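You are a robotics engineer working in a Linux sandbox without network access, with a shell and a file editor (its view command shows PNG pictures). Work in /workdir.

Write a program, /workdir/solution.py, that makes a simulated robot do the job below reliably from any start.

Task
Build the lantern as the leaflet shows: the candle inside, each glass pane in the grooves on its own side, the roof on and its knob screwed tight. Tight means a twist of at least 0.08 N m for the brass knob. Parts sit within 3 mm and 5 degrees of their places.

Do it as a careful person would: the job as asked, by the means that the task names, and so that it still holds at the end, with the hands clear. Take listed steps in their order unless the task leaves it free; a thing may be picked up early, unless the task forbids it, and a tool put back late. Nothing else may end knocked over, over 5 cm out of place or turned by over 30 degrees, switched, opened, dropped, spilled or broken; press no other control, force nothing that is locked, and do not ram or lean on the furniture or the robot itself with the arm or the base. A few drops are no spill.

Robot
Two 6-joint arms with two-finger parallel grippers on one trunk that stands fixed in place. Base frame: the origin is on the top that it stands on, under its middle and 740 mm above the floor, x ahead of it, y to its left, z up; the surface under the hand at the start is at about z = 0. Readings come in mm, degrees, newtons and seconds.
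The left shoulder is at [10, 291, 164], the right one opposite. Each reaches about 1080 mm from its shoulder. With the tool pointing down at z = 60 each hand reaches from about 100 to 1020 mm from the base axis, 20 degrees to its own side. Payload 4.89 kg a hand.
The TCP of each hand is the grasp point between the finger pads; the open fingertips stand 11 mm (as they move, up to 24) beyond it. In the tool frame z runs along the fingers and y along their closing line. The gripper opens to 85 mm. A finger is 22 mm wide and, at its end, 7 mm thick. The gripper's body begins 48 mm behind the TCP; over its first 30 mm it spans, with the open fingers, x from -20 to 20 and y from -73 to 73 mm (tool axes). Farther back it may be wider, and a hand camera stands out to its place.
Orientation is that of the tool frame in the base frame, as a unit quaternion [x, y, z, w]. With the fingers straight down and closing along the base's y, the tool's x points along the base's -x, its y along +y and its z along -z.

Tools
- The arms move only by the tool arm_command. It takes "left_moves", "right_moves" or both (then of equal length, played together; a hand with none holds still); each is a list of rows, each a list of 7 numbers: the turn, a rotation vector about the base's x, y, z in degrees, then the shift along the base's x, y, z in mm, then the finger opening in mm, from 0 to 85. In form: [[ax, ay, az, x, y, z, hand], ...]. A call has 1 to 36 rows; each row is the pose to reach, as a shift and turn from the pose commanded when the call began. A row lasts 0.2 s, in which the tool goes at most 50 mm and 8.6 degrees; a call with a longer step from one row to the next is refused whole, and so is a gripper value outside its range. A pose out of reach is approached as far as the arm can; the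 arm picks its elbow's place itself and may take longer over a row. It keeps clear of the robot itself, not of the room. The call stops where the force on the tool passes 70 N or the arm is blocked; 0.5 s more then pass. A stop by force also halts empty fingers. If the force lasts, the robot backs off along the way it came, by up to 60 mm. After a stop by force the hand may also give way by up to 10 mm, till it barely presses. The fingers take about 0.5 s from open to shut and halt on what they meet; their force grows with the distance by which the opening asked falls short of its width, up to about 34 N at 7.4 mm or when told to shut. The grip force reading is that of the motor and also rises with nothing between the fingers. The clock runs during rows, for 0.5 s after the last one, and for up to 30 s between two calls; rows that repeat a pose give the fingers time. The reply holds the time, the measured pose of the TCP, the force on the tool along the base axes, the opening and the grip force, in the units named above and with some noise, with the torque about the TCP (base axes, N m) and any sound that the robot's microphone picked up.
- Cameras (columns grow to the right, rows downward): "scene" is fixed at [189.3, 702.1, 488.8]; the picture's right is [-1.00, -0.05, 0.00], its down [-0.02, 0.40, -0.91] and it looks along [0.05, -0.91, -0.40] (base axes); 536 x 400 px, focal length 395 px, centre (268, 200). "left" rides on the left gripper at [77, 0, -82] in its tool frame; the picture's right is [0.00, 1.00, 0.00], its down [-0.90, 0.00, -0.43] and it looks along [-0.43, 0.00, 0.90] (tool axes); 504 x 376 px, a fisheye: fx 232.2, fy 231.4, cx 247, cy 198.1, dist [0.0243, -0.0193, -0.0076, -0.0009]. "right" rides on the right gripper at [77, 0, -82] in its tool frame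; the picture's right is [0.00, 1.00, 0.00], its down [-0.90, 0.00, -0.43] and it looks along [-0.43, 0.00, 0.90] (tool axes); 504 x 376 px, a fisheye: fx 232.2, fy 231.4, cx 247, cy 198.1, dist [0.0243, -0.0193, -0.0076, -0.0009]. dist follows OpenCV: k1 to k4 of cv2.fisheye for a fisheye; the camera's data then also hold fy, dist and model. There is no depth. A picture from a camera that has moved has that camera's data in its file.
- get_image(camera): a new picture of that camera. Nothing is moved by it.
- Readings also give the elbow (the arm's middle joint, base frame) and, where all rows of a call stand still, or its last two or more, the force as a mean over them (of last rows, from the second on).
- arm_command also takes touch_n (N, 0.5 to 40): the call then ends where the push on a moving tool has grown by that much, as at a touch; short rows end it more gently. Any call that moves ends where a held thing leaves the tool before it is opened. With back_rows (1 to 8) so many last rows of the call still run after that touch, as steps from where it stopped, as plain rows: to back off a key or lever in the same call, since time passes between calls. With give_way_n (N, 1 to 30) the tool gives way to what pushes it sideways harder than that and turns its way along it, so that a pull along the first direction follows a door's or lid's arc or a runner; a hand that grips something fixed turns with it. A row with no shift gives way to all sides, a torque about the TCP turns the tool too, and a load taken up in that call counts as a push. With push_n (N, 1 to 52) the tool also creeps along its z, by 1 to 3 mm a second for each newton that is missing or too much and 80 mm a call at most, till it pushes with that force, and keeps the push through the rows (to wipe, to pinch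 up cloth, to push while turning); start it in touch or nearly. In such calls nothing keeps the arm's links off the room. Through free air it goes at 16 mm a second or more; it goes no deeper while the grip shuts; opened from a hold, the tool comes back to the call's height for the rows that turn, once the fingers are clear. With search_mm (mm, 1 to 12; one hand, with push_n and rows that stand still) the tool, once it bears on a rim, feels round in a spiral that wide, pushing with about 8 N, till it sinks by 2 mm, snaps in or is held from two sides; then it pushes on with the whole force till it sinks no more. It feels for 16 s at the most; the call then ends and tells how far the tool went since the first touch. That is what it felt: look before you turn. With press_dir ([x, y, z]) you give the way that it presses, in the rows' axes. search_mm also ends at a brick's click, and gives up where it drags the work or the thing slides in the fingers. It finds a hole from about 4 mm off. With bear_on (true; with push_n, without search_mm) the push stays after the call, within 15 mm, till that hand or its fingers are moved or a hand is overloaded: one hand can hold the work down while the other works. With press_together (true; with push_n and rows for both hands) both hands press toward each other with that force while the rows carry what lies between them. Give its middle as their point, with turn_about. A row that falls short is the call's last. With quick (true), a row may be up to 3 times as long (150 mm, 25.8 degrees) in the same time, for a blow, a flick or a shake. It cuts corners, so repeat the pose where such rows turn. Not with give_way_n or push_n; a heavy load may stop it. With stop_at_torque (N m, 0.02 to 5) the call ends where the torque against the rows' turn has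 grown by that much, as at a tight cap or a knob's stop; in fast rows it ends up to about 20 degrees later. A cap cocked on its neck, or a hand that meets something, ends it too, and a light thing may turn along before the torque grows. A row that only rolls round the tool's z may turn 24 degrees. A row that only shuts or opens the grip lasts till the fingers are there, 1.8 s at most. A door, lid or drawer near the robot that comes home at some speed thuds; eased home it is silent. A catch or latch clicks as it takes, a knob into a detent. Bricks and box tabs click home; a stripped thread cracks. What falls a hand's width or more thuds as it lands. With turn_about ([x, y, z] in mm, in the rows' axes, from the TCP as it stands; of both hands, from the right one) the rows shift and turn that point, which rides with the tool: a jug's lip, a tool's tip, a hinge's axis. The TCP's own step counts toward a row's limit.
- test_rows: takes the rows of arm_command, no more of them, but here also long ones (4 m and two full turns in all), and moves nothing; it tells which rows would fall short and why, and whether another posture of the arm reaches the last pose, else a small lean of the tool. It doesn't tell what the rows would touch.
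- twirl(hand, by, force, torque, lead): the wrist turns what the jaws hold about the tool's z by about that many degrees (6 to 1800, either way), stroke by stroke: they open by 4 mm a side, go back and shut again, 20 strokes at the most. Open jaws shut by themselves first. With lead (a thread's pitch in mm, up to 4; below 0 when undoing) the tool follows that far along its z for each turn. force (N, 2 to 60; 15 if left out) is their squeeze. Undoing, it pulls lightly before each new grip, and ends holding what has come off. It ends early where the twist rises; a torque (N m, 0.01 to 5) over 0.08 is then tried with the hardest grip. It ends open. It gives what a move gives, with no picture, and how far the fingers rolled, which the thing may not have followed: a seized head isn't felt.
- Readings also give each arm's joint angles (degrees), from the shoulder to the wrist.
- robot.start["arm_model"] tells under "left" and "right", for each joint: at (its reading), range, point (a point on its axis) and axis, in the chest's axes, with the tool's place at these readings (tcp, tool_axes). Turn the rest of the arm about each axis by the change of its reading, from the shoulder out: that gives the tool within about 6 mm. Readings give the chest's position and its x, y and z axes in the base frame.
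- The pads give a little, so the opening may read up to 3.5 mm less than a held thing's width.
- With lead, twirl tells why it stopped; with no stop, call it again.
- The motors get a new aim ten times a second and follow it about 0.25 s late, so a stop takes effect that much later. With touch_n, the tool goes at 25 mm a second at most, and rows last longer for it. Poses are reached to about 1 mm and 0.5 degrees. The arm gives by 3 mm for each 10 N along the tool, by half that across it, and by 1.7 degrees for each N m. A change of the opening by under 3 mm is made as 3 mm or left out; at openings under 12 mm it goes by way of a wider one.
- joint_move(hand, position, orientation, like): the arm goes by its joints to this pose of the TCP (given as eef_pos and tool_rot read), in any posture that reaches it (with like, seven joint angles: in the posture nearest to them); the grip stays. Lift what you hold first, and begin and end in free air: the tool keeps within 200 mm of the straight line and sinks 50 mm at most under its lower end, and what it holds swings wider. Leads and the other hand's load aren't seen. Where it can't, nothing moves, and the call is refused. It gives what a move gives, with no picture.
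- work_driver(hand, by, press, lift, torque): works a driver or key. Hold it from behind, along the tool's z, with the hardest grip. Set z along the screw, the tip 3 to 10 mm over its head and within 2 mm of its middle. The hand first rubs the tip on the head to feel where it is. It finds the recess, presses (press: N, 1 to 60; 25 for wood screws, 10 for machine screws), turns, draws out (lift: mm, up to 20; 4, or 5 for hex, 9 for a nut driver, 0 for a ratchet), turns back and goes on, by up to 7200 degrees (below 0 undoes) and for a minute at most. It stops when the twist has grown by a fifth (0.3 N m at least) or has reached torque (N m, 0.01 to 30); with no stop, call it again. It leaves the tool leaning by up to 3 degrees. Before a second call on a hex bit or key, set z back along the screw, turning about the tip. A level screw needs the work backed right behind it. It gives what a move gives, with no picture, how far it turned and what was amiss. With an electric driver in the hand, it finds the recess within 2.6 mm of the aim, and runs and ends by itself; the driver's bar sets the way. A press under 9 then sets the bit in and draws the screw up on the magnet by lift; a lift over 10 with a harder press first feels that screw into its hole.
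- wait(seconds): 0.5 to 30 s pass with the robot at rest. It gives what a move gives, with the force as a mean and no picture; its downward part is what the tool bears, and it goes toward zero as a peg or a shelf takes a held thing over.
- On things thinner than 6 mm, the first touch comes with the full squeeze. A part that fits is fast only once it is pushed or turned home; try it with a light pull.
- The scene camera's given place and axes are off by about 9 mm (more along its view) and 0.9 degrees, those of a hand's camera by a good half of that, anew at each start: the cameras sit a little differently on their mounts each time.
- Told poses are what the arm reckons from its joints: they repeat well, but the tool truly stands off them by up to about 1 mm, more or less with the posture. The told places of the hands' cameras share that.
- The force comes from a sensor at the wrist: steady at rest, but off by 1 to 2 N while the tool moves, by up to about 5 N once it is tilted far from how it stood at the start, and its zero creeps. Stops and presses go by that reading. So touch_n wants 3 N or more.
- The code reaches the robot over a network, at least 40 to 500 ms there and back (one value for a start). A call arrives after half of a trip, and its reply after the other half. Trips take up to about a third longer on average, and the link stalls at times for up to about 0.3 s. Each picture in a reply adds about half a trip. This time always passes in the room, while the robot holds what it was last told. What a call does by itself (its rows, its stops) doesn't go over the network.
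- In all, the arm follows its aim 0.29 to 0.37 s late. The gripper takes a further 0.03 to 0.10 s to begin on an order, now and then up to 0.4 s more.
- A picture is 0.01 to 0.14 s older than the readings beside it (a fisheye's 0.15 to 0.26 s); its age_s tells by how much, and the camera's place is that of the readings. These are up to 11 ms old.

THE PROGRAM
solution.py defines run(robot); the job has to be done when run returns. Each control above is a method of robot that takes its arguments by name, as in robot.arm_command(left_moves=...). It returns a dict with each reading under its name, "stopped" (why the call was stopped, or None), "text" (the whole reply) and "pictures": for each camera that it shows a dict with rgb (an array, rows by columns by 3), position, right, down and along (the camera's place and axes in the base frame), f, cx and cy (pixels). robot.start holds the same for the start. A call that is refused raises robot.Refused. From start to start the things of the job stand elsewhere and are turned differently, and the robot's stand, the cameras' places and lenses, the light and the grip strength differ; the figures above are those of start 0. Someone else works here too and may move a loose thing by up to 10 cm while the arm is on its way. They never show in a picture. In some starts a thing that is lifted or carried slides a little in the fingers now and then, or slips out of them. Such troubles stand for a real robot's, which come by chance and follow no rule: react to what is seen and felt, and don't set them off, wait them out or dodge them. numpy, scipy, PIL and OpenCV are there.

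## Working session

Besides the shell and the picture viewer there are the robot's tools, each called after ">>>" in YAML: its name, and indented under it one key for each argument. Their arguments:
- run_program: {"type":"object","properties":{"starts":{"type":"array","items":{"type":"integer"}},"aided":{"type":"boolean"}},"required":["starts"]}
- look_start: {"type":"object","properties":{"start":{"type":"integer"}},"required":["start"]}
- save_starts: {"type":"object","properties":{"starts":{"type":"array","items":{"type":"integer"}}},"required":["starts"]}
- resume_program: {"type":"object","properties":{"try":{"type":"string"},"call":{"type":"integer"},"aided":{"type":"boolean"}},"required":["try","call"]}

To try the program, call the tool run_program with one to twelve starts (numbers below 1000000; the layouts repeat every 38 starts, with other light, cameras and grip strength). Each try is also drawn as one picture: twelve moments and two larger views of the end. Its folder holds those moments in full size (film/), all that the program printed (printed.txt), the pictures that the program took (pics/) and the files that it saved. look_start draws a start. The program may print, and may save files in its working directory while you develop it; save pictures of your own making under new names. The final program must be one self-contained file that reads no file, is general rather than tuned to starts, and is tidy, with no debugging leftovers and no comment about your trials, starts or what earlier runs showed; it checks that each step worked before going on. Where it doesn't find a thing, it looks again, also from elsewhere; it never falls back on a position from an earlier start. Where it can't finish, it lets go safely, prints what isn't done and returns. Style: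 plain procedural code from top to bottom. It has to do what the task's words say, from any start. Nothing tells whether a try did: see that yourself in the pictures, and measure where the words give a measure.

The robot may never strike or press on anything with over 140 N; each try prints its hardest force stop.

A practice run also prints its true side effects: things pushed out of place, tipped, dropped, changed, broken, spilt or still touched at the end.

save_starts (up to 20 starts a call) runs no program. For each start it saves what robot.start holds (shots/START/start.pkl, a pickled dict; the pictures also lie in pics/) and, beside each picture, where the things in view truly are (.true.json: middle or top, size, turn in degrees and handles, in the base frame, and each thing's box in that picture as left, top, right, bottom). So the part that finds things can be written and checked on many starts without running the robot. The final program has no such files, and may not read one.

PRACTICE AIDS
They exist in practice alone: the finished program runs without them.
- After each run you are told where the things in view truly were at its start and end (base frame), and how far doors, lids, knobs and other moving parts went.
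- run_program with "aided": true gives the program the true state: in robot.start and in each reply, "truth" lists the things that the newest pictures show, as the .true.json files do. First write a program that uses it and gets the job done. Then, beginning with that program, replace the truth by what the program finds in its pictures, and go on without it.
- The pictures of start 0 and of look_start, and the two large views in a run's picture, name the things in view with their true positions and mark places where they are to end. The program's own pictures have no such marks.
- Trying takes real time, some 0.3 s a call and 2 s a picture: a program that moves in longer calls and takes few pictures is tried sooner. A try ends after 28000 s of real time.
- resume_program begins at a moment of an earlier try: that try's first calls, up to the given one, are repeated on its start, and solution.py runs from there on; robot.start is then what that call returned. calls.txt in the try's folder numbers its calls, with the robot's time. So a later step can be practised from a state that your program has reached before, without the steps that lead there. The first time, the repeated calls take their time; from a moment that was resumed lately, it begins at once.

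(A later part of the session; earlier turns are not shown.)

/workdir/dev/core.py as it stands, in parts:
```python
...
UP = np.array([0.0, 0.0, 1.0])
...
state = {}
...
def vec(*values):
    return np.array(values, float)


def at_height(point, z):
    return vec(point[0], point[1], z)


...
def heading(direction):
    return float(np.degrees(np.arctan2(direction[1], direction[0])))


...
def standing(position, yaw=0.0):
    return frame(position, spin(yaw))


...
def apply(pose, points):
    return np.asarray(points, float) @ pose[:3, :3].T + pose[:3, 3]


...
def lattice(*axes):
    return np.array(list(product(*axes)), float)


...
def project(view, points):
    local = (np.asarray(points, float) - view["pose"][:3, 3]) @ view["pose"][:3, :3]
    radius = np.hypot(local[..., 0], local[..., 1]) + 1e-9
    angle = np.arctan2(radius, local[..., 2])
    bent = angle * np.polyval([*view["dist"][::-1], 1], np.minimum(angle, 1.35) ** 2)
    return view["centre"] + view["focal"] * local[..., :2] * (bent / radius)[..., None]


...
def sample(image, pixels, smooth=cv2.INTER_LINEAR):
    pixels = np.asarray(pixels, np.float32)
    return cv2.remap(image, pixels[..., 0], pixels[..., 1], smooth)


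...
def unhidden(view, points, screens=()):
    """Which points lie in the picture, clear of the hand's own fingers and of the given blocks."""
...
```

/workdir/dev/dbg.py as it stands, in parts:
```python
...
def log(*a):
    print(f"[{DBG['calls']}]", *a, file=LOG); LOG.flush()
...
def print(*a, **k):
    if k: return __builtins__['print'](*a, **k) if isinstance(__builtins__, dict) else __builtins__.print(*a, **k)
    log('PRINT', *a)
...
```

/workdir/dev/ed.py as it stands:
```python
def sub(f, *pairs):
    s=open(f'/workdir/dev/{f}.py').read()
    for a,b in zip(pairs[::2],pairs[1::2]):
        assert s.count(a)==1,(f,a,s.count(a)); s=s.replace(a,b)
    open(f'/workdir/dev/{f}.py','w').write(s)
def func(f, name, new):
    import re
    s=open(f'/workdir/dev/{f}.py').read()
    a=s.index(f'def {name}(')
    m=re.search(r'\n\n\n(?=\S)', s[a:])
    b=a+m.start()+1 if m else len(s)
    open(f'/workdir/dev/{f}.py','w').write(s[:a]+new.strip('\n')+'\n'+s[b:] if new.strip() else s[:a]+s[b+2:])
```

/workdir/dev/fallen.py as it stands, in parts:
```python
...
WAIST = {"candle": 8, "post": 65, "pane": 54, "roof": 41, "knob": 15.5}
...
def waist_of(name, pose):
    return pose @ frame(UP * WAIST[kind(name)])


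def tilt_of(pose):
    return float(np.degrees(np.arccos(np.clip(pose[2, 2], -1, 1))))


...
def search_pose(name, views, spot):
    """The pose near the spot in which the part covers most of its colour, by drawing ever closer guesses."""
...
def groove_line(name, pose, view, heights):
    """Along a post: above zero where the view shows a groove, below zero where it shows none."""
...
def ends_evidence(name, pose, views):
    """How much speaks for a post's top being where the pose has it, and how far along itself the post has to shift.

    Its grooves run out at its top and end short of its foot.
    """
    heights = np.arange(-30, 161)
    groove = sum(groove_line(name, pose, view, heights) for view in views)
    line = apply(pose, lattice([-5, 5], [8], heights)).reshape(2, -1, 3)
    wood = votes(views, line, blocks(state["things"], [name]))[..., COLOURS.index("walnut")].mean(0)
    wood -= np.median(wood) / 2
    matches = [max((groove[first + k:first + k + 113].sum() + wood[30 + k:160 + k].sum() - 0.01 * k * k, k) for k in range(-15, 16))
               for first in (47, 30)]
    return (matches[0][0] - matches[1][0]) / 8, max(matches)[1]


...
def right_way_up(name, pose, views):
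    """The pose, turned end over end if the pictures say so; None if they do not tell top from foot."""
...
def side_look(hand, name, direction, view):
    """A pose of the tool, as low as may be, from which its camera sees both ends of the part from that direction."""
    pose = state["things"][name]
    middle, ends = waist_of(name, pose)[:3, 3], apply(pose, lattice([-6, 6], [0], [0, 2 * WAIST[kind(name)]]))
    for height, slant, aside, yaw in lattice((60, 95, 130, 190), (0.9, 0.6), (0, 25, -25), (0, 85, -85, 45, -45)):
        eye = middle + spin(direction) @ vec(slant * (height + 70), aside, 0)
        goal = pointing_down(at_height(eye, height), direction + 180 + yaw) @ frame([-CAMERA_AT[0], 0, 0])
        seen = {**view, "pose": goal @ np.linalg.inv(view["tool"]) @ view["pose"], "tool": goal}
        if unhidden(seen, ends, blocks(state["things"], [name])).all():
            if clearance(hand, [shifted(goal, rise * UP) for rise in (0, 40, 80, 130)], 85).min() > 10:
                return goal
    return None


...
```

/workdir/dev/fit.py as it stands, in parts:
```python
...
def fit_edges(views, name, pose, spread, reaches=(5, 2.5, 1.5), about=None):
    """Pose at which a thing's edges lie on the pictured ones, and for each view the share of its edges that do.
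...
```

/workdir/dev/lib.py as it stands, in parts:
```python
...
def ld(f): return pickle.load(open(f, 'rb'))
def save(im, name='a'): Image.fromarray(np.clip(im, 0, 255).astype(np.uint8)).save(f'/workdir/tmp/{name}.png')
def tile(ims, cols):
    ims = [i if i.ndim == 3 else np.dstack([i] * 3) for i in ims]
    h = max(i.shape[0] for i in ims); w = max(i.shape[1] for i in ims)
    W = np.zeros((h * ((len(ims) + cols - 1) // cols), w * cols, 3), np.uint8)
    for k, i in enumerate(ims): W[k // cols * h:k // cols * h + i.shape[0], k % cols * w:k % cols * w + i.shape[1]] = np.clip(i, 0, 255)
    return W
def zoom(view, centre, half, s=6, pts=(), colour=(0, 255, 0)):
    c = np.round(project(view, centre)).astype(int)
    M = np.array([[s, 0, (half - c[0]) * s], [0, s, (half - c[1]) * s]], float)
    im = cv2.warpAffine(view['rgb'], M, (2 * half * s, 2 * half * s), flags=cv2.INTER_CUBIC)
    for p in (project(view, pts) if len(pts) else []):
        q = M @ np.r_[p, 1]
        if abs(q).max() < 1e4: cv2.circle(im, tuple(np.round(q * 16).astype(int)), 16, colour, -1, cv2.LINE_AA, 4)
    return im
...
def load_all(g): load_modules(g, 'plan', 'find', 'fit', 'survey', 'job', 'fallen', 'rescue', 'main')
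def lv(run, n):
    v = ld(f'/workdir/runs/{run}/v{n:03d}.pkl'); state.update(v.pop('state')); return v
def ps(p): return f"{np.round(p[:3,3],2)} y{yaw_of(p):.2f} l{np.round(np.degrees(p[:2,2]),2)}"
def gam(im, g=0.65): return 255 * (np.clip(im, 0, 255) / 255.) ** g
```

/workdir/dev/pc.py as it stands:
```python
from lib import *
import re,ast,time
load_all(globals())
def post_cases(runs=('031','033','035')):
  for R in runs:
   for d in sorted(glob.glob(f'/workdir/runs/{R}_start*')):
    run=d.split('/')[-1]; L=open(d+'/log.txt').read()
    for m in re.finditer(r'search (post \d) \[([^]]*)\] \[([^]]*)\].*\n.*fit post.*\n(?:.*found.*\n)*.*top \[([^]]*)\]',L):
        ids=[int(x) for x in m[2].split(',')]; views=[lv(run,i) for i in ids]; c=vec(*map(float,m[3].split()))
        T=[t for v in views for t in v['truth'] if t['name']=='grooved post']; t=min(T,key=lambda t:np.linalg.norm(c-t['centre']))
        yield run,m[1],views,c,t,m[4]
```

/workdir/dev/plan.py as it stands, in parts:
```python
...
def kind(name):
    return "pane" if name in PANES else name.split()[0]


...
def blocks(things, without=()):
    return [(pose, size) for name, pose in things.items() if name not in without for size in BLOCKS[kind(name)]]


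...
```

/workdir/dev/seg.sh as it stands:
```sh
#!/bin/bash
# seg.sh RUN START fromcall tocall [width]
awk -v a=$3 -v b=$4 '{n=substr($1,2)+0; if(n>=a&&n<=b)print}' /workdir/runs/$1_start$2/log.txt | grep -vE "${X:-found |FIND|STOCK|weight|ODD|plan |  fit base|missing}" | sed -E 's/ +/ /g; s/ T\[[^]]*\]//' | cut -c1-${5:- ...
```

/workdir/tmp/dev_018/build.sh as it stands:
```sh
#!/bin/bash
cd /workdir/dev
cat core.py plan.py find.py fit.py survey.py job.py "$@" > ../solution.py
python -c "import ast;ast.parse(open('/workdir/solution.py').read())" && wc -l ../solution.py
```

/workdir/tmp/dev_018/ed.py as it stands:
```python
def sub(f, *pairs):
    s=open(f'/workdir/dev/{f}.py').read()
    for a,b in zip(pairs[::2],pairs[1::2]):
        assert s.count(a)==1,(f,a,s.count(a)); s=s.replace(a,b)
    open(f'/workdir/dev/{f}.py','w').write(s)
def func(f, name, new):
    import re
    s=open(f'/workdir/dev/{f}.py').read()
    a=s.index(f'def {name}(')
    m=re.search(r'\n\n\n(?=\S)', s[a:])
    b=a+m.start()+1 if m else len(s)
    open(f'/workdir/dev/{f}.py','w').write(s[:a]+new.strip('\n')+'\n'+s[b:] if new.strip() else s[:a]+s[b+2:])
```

```bash
cd /workdir; X="found |FIND|STOCK|weight|ODD|plan |missing|search|  top|SPOT" dev/seg.sh 039 31 815 908 170 | head -36
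```

```text
[815] fit red v[153, 154] s3 q[1. 0.99] d[-0.24 -0.89 -0.12] r[0.47 0.2 0.82] [111.81 267.93 2.29] y94.31 l[57.12 4.31] | err [-0.3 -0. -0.7] yaw 0.3 tilt 90
[815] PICK red tilt 89.0
[819] fit red v[155] s2 q[0.74] d[ 0.5 -0.14 0.49] r[ 0. -0.01 -0. ] [219.05 275.51 1.36] y-85.70 l[-57.13 -4.3 ] | err [-0.8 -0.5 -0.6] yaw 0.3 tilt 90
[824] picked True r t1372.1 p[193.3, 273.6, 40.6] F[-0.9, 1.1, -0.8] gap 81.9
[824] HAND OVER r t1372.1 p[193.3, 273.6, 40.6] F[-0.9, 1.1, -0.8] gap 81.9 [-0. 11.34 26. ] y-90.00 l[ 0. -57.3]
[830] fit red v[156] s2 q[0.86] d[ 1.48 -0.89 0. ] r[-0.73 0. -0.16] [389.58 7. 323.77] y119.76 l[-0.46 -0.4 ] | err [-0.9 1.6 -0.2] yaw -0.2 tilt 0
[834] fit red v[156, 157] s2 q[0.85 0.88] d[-0.23 0.35 -0. ] r[ 0.36 0. -0.03] [389.4 6.63 323.77] y119.74 l[-0.14 -0.22] | err [-0.7 1.4 -0.2] yaw -0.3 tilt 0
[844] ends red v158 d[-0.4 0. ] pitch -0.0 | err [-0. 0.9 0.4] yaw -0.3 tilt 0
[844] fit red v[158] s0 q[0.89] d[ 0. 0.13 -0. ] r[-0.11 -0. -0.22] [388.68 5.92 323.37] y119.46 l[ 0.1 -0.1] | err [-0.2 0.8 0.4] yaw -0.5 tilt 0
[844] handed l t1408.5 p[388.9, 6.3, 417.1] F[0.0, 0.9, -0.1] gap 2.9
[844] PUT left grip [ 0.45 -0.31 93.73] y-179.78 l[0.09 0.11]
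[848] ends red v159 d[ 0. -0.8] pitch 0.0 | err [-0.8 1.4 -0.2] yaw -0.2 tilt 0
[848] fit red v[159] s0 q[0.71] d[-0. 0.19 0. ] r[0.05 0. 0.09] [188. 195.41 160.77] y79.93 l[0.06 0.01] | err [-0.9 1.4 -0.2] yaw -0.1 tilt 0
[848] fit base v[159] s4 q[0.84] d[0.72 0.15 0. ] r[0. 0. 0.1] [178.55 137.33 0. ] y80.02 l[0. 0.] | err [-0.5 0.3 0. ] yaw 0.0 tilt 0
[852] ends red v160 d[0. 0.] pitch 0.0 | err [ 0.1 0.7 -0.2] yaw -0.1 tilt 0
[852] fit red v[160] s0 q[0.79] d[-0. 0.04 0. ] r[-0.07 -0. 0.16] [208.01 131.75 162.77] y80.08 l[-0.05 0. ] | err [-0. 0.8 -0.2] yaw 0.1 tilt 0
[852] fit base v[160] s1.0 q[0.87] d[-0.03 -0.22 0. ] r[ 0. 0. -0.1] [178.76 137.27 0. ] y79.91 l[0. 0.] | err [-0.2 0.3 0. ] yaw -0.1 tilt 0
[852] fit post 3 v[160] s0.3 q[0.76] d[-0.08 0.15 0. ] r[-0.04 -0.01 -0.22] [215.02 85.03 4. ] y79.69 l[-0.04 -0. ] | err [-0. 0. -0.] yaw -0.3 tilt 180
[852] fit post 4 v[160] s0.3 q[0.95] d[-0.05 0.15 0. ] r[-0.03 0.04 -0.51] [230.97 173.53 4. ] y169.40 l[-0.04 -0.02] | err [-0.1 0.5 -0. ] yaw -0.6 tilt 0
[858] peck red off [-1.3 -0.4] -> above 21.3 l t1438.2 p[224.2, 130.0, 137.8] F[0.3, 0.1, -0.2] gap 2.9
[863] ends red v161 d[-0. 0.] pitch 0.0 | err [-0.5 1.6 -0.6] yaw 0.0 tilt 1
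[863] fit red v[161] s0 q[0.47] d[ 0. -0.37 0. ] r[-0.1 -0. 0.17] [189.15 195.25 163.37] y80.22 l[-0.37 0.34] | err [-0.2 1.6 -0.6] yaw 0.2 tilt 1
[863] fit base v[161] s4 q[0.04] d[-1.89 0.01 0. ] r[ 0. 0. -0.19] [178.42 135.41 0. ] y79.73 l[0. 0.] | err [ 32.4 -63.6 -115. ] yaw -0.3 tilt 4
[863] PRINT At the red: the base is not where it was
[865] EXTRA arm_command {'heard': 'thud'}
[880] PUT left grip [ 0.45 -0.39 94.53] y179.79 l[0.09 0.24]
[884] ends red v166 d[-0. 0.] pitch 0.0 | err [0.1 1.2 0.1] yaw 0.7 tilt 0
[884] fit red v[166] s0 q[0.75] d[0. 0.46 0. ] r[ 0.09 -0. -0.01] [179.5 266.29 163.08] y72.74 l[0.24 0.05] | err [-0.3 1.3 0.1] yaw 0.7 tilt 0
[884] fit base v[166] s4 q[0.79] d[0.22 0.25 0. ] r[0. 0. 0.1] [163.1 209.65 0. ] y72.92 l[0. 0.] | err [-0.9 0.7 -0. ] yaw -0.1 tilt 0
[888] ends red v167 d[0.1 0. ] pitch -0.0 | err [-0.1 1.5 -0.2] yaw 0.7 tilt 0
[888] fit red v[167] s0 q[0.71] d[-0. -0.04 -0. ] r[-0.05 0. 0.01] [191.72 200.46 164.78] y72.72 l[0.17 0.04] | err [-0.1 1.5 -0.2] yaw 0.7 tilt 0
[888] fit base v[167] s1.0 q[0.78] d[ 0.13 -0.2 0. ] r[0. 0. 0.02] [163.33 209.72 0. ] y72.94 l[0. 0.] | err [-0.7 0.7 -0. ] yaw -0.1 tilt 0
[888] fit post 4 v[167] s0.3 q[0.8] d[0.03 0.13 0. ] r[-0.03 0. -0.49] [219.49 239.42 4. ] y162.45 l[-0.01 -0.03] | err [-0.5 0.4 -0. ] yaw -0.6 tilt 0
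[888] fit post 3 v[167] s0.3 q[0.73] d[-0.03 0.14 0. ] r[-0.01 -0.09 -0.33] [193. 153.51 4. ] y72.61 l[-0.03 -0.08] | err [-0. 0.4 -0. ] yaw -0.4 tilt 180
[899] peck red off [ 0. -0.2] -> above 18.7 l t1513.4 p[206.6, 196.6, 135.2] F[-0.5, 1.1, -0.2] gap 2.9
[902] EXTRA arm_command {'the left upper arm leant on something, up to 15 N': '', 'heard': 'thud'}
```

```bash
cd /workdir; X="found |FIND|STOCK|weight|ODD|plan |missing|SPOT|fit base|  ends" dev/seg.sh 039 31 468 575 170 | head -22; cd dev; cat > t4.py <<'E'
from lib import *
import re
load_all(globals())
L=open('/workdir/runs/039_start31/log.txt').read()
m=re.search(r'\[468\]   search post 3 \[([^]]*)\] \[([^]]*)\]',L); ids=[int(x) for x in m[1].split(',')]; c=vec(*map(float,m[2].split()))
ims=[gam(zoom(lv('039_start31',i),c,100 if k<3 else 150,1.5 and 2)[:, :] if k<3 else cv2.resize(zoom(lv('039_start31',i),c,150,2),(400,400))) for k,i in enumerate(ids)]
save(tile(ims,3))
E
python t4.py
```

```text
[468] search post 3 [94, 95, 96, 97, 98] [213.6 108.8 30.6] tilt 88.6 | err [-1.4 1.8 0.6] yaw 1.1 tilt 90
[468] fit post 3 v[94, 95, 96, 97, 98] s3 q[0.56 0.68 0.55 0.66 0.52] d[ 0.02 -0.01 0.57] r[ 1.31 -1.04 -0. ] [195.94 46.91 28.94] y163.03 l[16.72 54.8 ] | err [-0.1 2.1 
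[468] top [-0.63 2. ]
[468] PICK post 3 tilt 90.1
[472] fit post 3 v[99] s2 q[0.65] d[ 0.19 0.01 -0.63] r[ 0.01 0.49 -0. ] [234.83 173.71 29.25] y-16.48 l[-16.25 -54.94] | err [ 1.4 4.4 -0.9] yaw 0.5 tilt 90
[483] picked True l t817.6 p[227.7, 149.1, 77.1] F[0.1, 0.4, -0.7] gap 16.0
[483] HAND OVER l t817.6 p[227.7, 149.1, 77.1] F[0.1, 0.4, -0.7] gap 16.0 [-0. 18.01 25. ] y-90.00 l[ 0. -57.3]
[489] fit post 3 v[100] s2 q[0.55] d[-1.33 1.53 0. ] r[-0. -0. 0.16] [393.75 -9.51 324.67] y60.32 l[0.2 0.11] | err [-1. -0.4 -3.3] yaw 0.3 tilt 180
[493] fit post 3 v[101] s2 q[0.74] d[-0.68 -0.66 0. ] r[-0. -0. 0.44] [393.98 -10.43 324.67] y60.76 l[0.2 0.11] | err [-0.8 -1.3 -3.3] yaw 0.8 tilt 180
[493] grooves [0.65 0.13 0.13 0.4 ]
[498] fit post 3 v[102] s2 q[0.57] d[-0.48 1.37 0. ] r[-0. -0. -0.37] [394.23 -9. 324.67] y-29.61 l[0.2 0.11] | err [-0.5 0.1 -3.3] yaw 0.4 tilt 180
[502] fit post 3 v[103] s2 q[0.3] d[-0.38 -0.57 -0. ] r[-0. -0. -0.19] [393.62 -9.3 324.67] y-29.80 l[0.2 0.11] | err [-1.2 -0.2 -3.3] yaw 0.2 tilt 180
[502] grooves [0.7 0.1 0.08 0.25]
[512] fit post 3 v[104] s0 q[0.58] d[ 0.31 -0. -0. ] r[-0. 0. -0.07] [393.31 -9.7 324.47] y-119.91 l[0.28 0.18] | err [-1.4 0.5 -3.5] yaw 0.1 tilt 180
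[512] handed r t866.9 p[394.2, -9.2, 433.9] F[-0.7, 0.1, -0.1] gap 16.0
[512] PUT right grip [ -0.31 0.23 109.43] y90.07 l[ 0. -0.11]
[516] fit post 3 v[105] s0 q[0.57] d[-0.07 -0. -0. ] r[-0. 0.12 0.09] [237.85 126.39 164.57] y80.00 l[0.15 0.01] | err [ 0. 0.4 -2.4] yaw -0.0 tilt 180
[520] fit post 3 v[106] s0 q[0.48] d[-0.03 -0. 0. ] r[-0. 0.09 0.07] [217.65 98.14 86.87] y79.56 l[-0.27 0.13] | err [ 0.3 0.3 -2.1] yaw 0.6 tilt 179
[529] peck post 3 off [0.2 0.8] -> above 16.5 r t889.5 p[213.8, 83.7, 128.3] F[-0.3, 0.8, 0.8] gap 16.0
[533] peck post 3 off [2.2 0.5] -> above 16.1 r t895.4 p[212.9, 84.9, 127.9] F[-0.9, 0.4, 0.7] gap 16.0
[542] peck post 3 off [-2.2 0.5] -> above 16.3 r t906.6 p[216.2, 84.3, 128.1] F[-0.9, 0.0, 0.6] gap 16.0
[551] peck post 3 off [0.1 2. ] -> above 16.1 r t917.7 p[215.1, 85.1, 127.9] F[-0.6, 0.5, 0.9] gap 16.0
```

View /workdir/tmp/a.png

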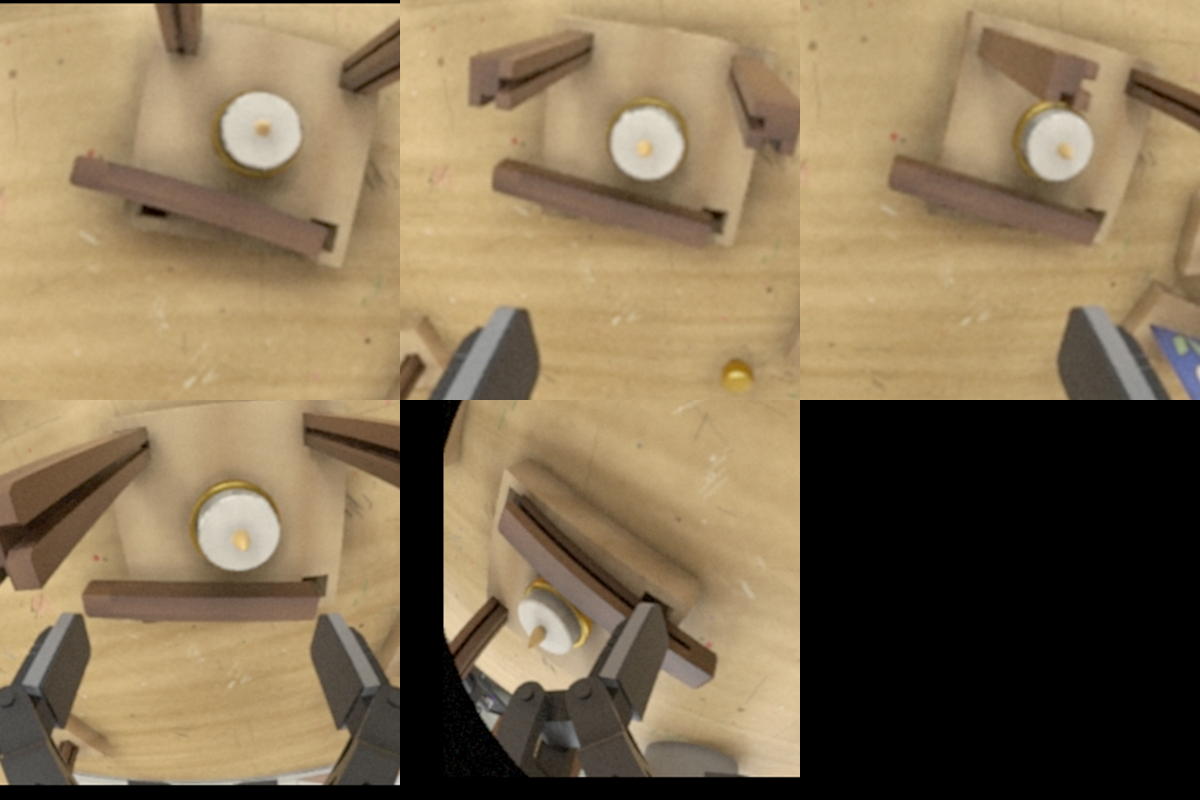

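```bash
cd /workdir/dev; cat > t4.py <<'E'
from lib import *
import re
load_all(globals())
views=[lv('039_start31',i) for i in range(94,99)]; name='post 3'
old=state['things'].pop(name)
p=search_pose(name,views,standing([213,108,30],heading(old[:3,2]))); p=fit_edges(views,name,p,(3,3,3,5,5,0),(4,2.5,1.5),waist_of(name,p))[0]
print(ps(p),ends_evidence(name,p,views))
H=np.arange(-30,161); rows=[]
for v in views:
    print(np.round(100*groove_line(name,p,v,H)[10:-10:5]).astype(int).tolist())
    f=apply(np.linalg.inv(p),v['pose'][:3,3])*[1,1,0]; f/=np.linalg.norm(f)
    strip=apply(p,H[:,None,None]*UP+6*f+np.linspace(-12,12,25)[:,None]*np.cross(f,UP))
    rows.append(cv2.resize(gam(sample(v['rgb'],project(v,strip)).transpose(1,0,2)),None,fx=5,fy=4))
save(np.concatenate(rows))
E
python t4.py
```

```text
[195.96  46.86  28.92] y163.03 l[16.72 54.8 ] (np.float64(-0.6325410226215809), 2)
[0, 0, 0, 0, 0, 0, 0, 0, 0, 0, 0, 0, 0, 0, 0, 0, 0, 0, 0, 0, 0, 0, 0, 0, 0, 0, 0, 0, 0, 0, 0, 0, 0, 0, 0]
[-12, -13, -11, -9, -24, 8, 8, 5, 3, 6, 6, 11, 9, 8, 10, 11, 11, 11, 11, 11, 11, 11, 9, 11, 9, 11, 10, 10, 3, -5, -59, -24, -11, -12, -14]
[-13, -13, -12, -12, 1, 12, 12, 8, 1, 4, 4, 8, 11, 11, 12, 12, 12, 12, 12, 2, 9, 12, 12, 12, 12, 12, 12, 5, -20, -31, -23, -13, -12, -11, -11]
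[0, 0, 0, 0, 0, 0, 0, 0, 0, 0, 0, 0, 0, 0, 0, 0, 0, 0, 0, 0, 0, 0, 0, 0, 0, 0, 0, 0, 0, 0, 0, 0, 0, 0, 0]
[0, 0, 0, 0, 0, 0, 0, 0, 0, 0, 0, 0, 0, 0, 0, 0, 0, 0, 0, 0, 0, 0, 0, 0, 0, 0, 0, 0, 0, 0, 0, 0, 0, 0, 0]
```

View /workdir/tmp/a.png

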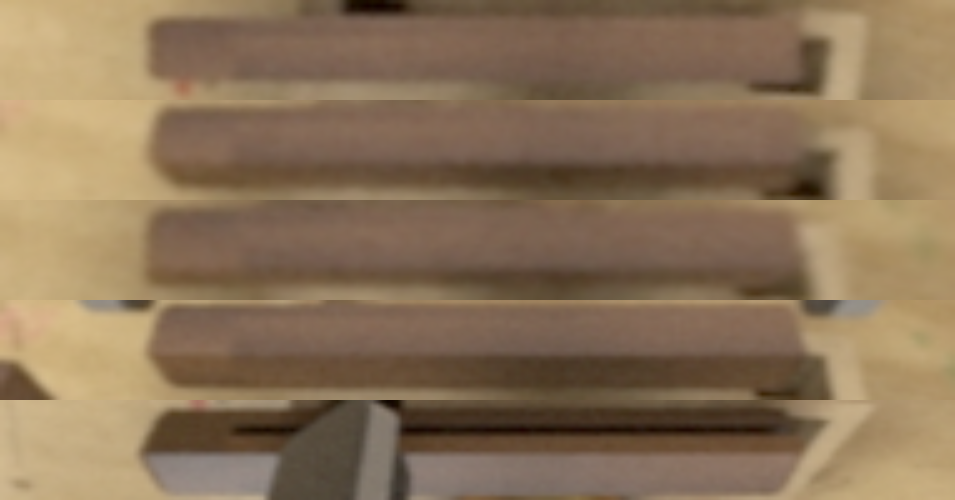

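```bash
cd /workdir/dev; cat > tmp_edit.py <<'E'
from ed import *
func('fallen', 'groove_line', '''
def groove_line(name, face, view, heights):
    """Along the face of a post that looks along x: above zero where the view shows a groove, below where it shows none."""
    strip = apply(face, lattice([8], np.linspace(-6, 6, 25), heights).reshape(25, -1, 3))
    eye = apply(np.linalg.inv(face), view["pose"][:3, 3])
    seen = unhidden(view, strip[12], blocks(state["things"], [name]))
    if eye[0] < 0.6 * abs(eye[1]) or seen[50:-50].sum() < 25:
        return 0 * heights
    light = gaussian_filter1d(sample(np.log(view["rgb"].astype(np.float32).mean(2) + 6), project(view, strip)), 1.5)
    line = (np.minimum(light[:-12], light[12:]) - light[6:-6]).max(0)
    depth = np.median(line[50:-50][seen[50:-50]])
    return (np.clip(line, 0, depth) - depth / 2) * seen * (depth > 0.17)
''')
sub('fallen', 'groove = sum(groove_line(name, pose, view, heights) for view in views)',
 'groove = sum(groove_line(name, pose @ standing([0, 0, 0], yaw), view, heights) for view in views for yaw in range(0, 360, 90))',
 'lattice([-6, 6], [0], [0, 2 * WAIST[kind(name)]])', 'lattice([-6, 6], [0], np.linspace(0, 2 * WAIST[kind(name)], 7))',
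 'sees both ends of the part', 'sees the whole part')
E
python tmp_edit.py; cat > mkpc.py <<'E'
from pc import *
from multiprocessing import Pool
def one(a):
    k,R=a
    for j,(run,name,views,c,t,old) in enumerate(post_cases((R,))):
        if j==k: break
    else: return
    old_pose=state['things'].pop(name,None)
    spot=standing(at_height(c,max(14,c[2])),heading(old_pose[:3,2]) if old_pose is not None else 0)
    p=search_pose(name,views,spot); q,sh=fit_edges(views,name,p,(3,3,3,5,5,0),(4,2.5,1.5),waist_of(name,p))
    return run,name,[v['id'] for v in views],q,t
pickle.dump([r for r in Pool(2).map(one,[(k,R) for R in ('033','035','039') for k in range(14)]) if r],open('/workdir/tmp/pc.pkl','wb'))
E
python mkpc.py; cat > t4.py <<'E'
from pc import *
for run,name,ids,q,t in ld('/workdir/tmp/pc.pkl'):
    views=[lv(run,i) for i in ids]; state['things'].pop(name,None)
    ev,sft=ends_evidence(name,q,views); r=right_way_up(name,q,views)
    print(run,ids[0],f"z{t['centre'][2]} tilt {t['tilt']} ev {ev:.2f} {sft}", r is not None and f"{np.round(apply(r,UP*65)-t['centre'],1)} {tilt_of(r):.0f} head {heading(r[:3,2]):.0f}")
E
python t4.py
```

```text
033_start10 36 z8.0 tilt 90 ev 0.48 0 [ 0.6  0.4 -0.8] 90 head 110
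033_start10 95 z30.0 tilt 90 ev 2.45 2 [-0.2  1.3 -1. ] 90 head 112
033_start19 53 z8.0 tilt 90 ev 1.98 1 [-1.1  0.7 -1.3] 90 head 160
033_start22 81 z8.0 tilt 90 ev -1.84 0 [ 0.2  0.4 -1. ] 90 head -106
033_start31 50 z20.0 tilt 101 ev -2.08 0 [-2.1  1.4 -0.7] 101 head -6
033_start31 90 z8.0 tilt 90 ev 0.48 0 [-0.6  0.7 -1.4] 90 head 5
033_start31 103 z8.0 tilt 90 ev 0.47 1 [ 0.3  0.8 -0.9] 90 head 5
035_start12 52 z22.0 tilt 77 ev -1.11 2 [-0.2  0.5 -0.9] 76 head -10
035_start12 74 z19.0 tilt 79 ev -0.26 1 False
035_start22 79 z28.0 tilt 109 ev 1.86 0 [-0.9 -0.2 -1. ] 109 head 8
035_start31 52 z8.0 tilt 90 ev -0.49 2 [ 0.7  0.7 -0.7] 90 head -78
035_start31 70 z8.0 tilt 90 ev -0.50 1 [ 0.4  1.8 -1. ] 90 head -78
035_start31 95 z8.0 tilt 90 ev 1.70 0 [-0.9  2.2 -0.7] 90 head 108
035_start31 110 z8.0 tilt 90 ev 1.60 0 [-0.4  2.  -0.3] 90 head 108
035_start31 124 z8.0 tilt 90 ev -1.44 0 [-1.7  0.2  2.6] 95 head 29
035_start31 141 z8.0 tilt 90 ev 1.99 2 [-0.6  0.9  1.4] 93 head 29
035_start31 158 z8.0 tilt 90 ev -1.14 2 [-2.8  0.4  4.9] 97 head 29
035_start31 172 z8.0 tilt 90 ev -1.29 1 [-2.   0.3  3.3] 95 head 31
039_start26 50 z8.0 tilt 90 ev 1.90 1 [-1.4  0.4 -1. ] 90 head 102
039_start26 75 z8.0 tilt 90 ev -1.86 1 [-2.4 -0.2 -1. ] 90 head 15
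039_start26 97 z8.0 tilt 90 ev 2.42 2 [-1.1 -0.1 -1.5] 90 head -150
039_start3 106 z8.0 tilt 90 ev 0.88 1 [ 0.8  0.7 -0.4] 90 head -84
039_start3 131 z30.0 tilt 90 ev 2.08 1 [-0.6  1.6 -0.7] 90 head 105
039_start31 69 z8.0 tilt 90 ev -0.58 1 [ 0.2  1.7 -0.3] 90 head -69
039_start31 94 z30.0 tilt 90 ev 0.86 -1 [-0.2  1.7 -0.9] 90 head 73
039_start31 119 z8.0 tilt 90 ev -1.67 0 [-0.9  0.9 -0.6] 90 head 18
```

```bash
cd /workdir/dev; cat > t8.py <<'E'
from lib import *
import re
load_all(globals())
def notch(views,pose):
    ev=np.zeros(4)
    for view in views:
        light=np.log(view["rgb"].astype(np.float32).mean(2)+6)
        for side in range(4):
            face=pose@standing([0,0,0],90*side)
            pts=apply(face,lattice([5,6,7],[0],[130])+lattice([0],[0,-5,5],[0])[:,None])
            m,l,r=sample(light,project(view,pts)); ev[side]+=np.minimum(abs(m-l),abs(m-r)).mean()
    return ev
out=[]
for d in sorted(glob.glob('/workdir/runs/028_start*')+glob.glob('/workdir/runs/03[1359]_start*')):
    run=d.split('/')[-1]; L=open(d+'/log.txt').read()
    for m in re.finditer(r'fit (post \d) v\[(\d+)\] s2 .* \[ *([-\d. ]*)\] y([-\d.]+) l.*tilt (\d+)\n.*grooves \[([^]]*)\]',L):
        i=int(m[2]); 
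        try: views=[lv(run,i-1),lv(run,i)]
        except Exception: continue
        pose=standing(list(map(float,m[3].split())),float(m[4])); e=np.sort(notch(views,pose))
        out.append((int(m[5])>90,pose[2,3]>100,e[2]-e[1],e[2]+e[3],sum(map(float,m[6].split()))))
out=np.array(out,float)
for name,sel in (('table',(out[:,0]==0)&(out[:,1]==0)),('presented',(out[:,0]==0)&(out[:,1]==1)),('upside',out[:,0]==1)):
    print(name,sel.sum()); 
    for k in (2,3,4): print('  ',np.round(np.sort(out[sel,k])[:12],2))
E
python t8.py
```

```text
table 103
   [0.3  0.32 0.36 0.4  0.43 0.46 0.46 0.51 0.52 0.52 0.53 0.53]
   [1.02 1.35 1.38 1.4  1.41 1.48 1.56 1.64 1.65 1.71 1.76 1.85]
   [1.17 1.57 1.61 1.63 1.63 1.73 1.8  1.86 1.9  1.99 2.05 2.13]
presented 28
   [0.06 0.2  0.37 0.38 0.52 0.53 0.65 0.71 0.76 0.78 0.8  0.8 ]
   [0.95 1.08 1.1  1.11 1.82 1.92 1.95 2.05 2.11 2.15 2.2  2.34]
   [1.37 1.63 1.72 1.74 2.11 2.23 2.51 2.54 2.61 2.85 2.99 3.13]
upside 4
   [0.02 0.02 0.03 0.09]
   [0.15 0.19 0.27 0.3 ]
   [1.1  1.13 1.18 1.31]
```

```bash
cd /workdir; wc -l dev/*.py; cat dev/build.sh
```

```text
    45 dev/base.py
    80 dev/cal0.py
    15 dev/cal1.py
    26 dev/cal2.py
    28 dev/cal3.py
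    45 dev/col.py
   325 dev/core.py
    99 dev/dbg.py
    56 dev/e1.py
    78 dev/e2.py
    55 dev/e3.py
    23 dev/e4.py
    26 dev/e5.py
    26 dev/e6.py
    31 dev/e7.py
    23 dev/e8.py
    12 dev/ed.py
    29 dev/ends.py
    42 dev/ev.py
   178 dev/fallen.py
    60 dev/feas.py
    32 dev/feas2.py
    91 dev/find.py
   213 dev/fit.py
    17 dev/fl.py
    26 dev/geo.py
    22 dev/geo2.py
   374 dev/job.py
    45 dev/lib.py
    89 dev/main.py
    29 dev/mkends.py
    12 dev/mkpc.py
    11 dev/mont.py
    11 dev/pc.py
   171 dev/plan.py
    12 dev/prep.py
     6 dev/res.py
   185 dev/rescue.py
    24 dev/slides.py
   126 dev/survey.py
    10 dev/t.py
     8 dev/t2.py
   199 dev/t3.py
     5 dev/t4.py
    12 dev/t5.py
     7 dev/t6.py
    10 dev/t7.py
    25 dev/t8.py
    21 dev/tfind.py
    18 dev/tmp_edit.py
    18 dev/view.py
    26 dev/x.py
    26 dev/xdrop.py
    12 dev/y.py
  3195 total
#!/bin/bash
cd /workdir/dev
cat core.py plan.py find.py fit.py survey.py job.py fallen.py rescue.py main.py "$@" > ../solution.py
python -c "import ast;ast.parse(open('/workdir/solution.py').read())" && wc -l ../solution.py
```

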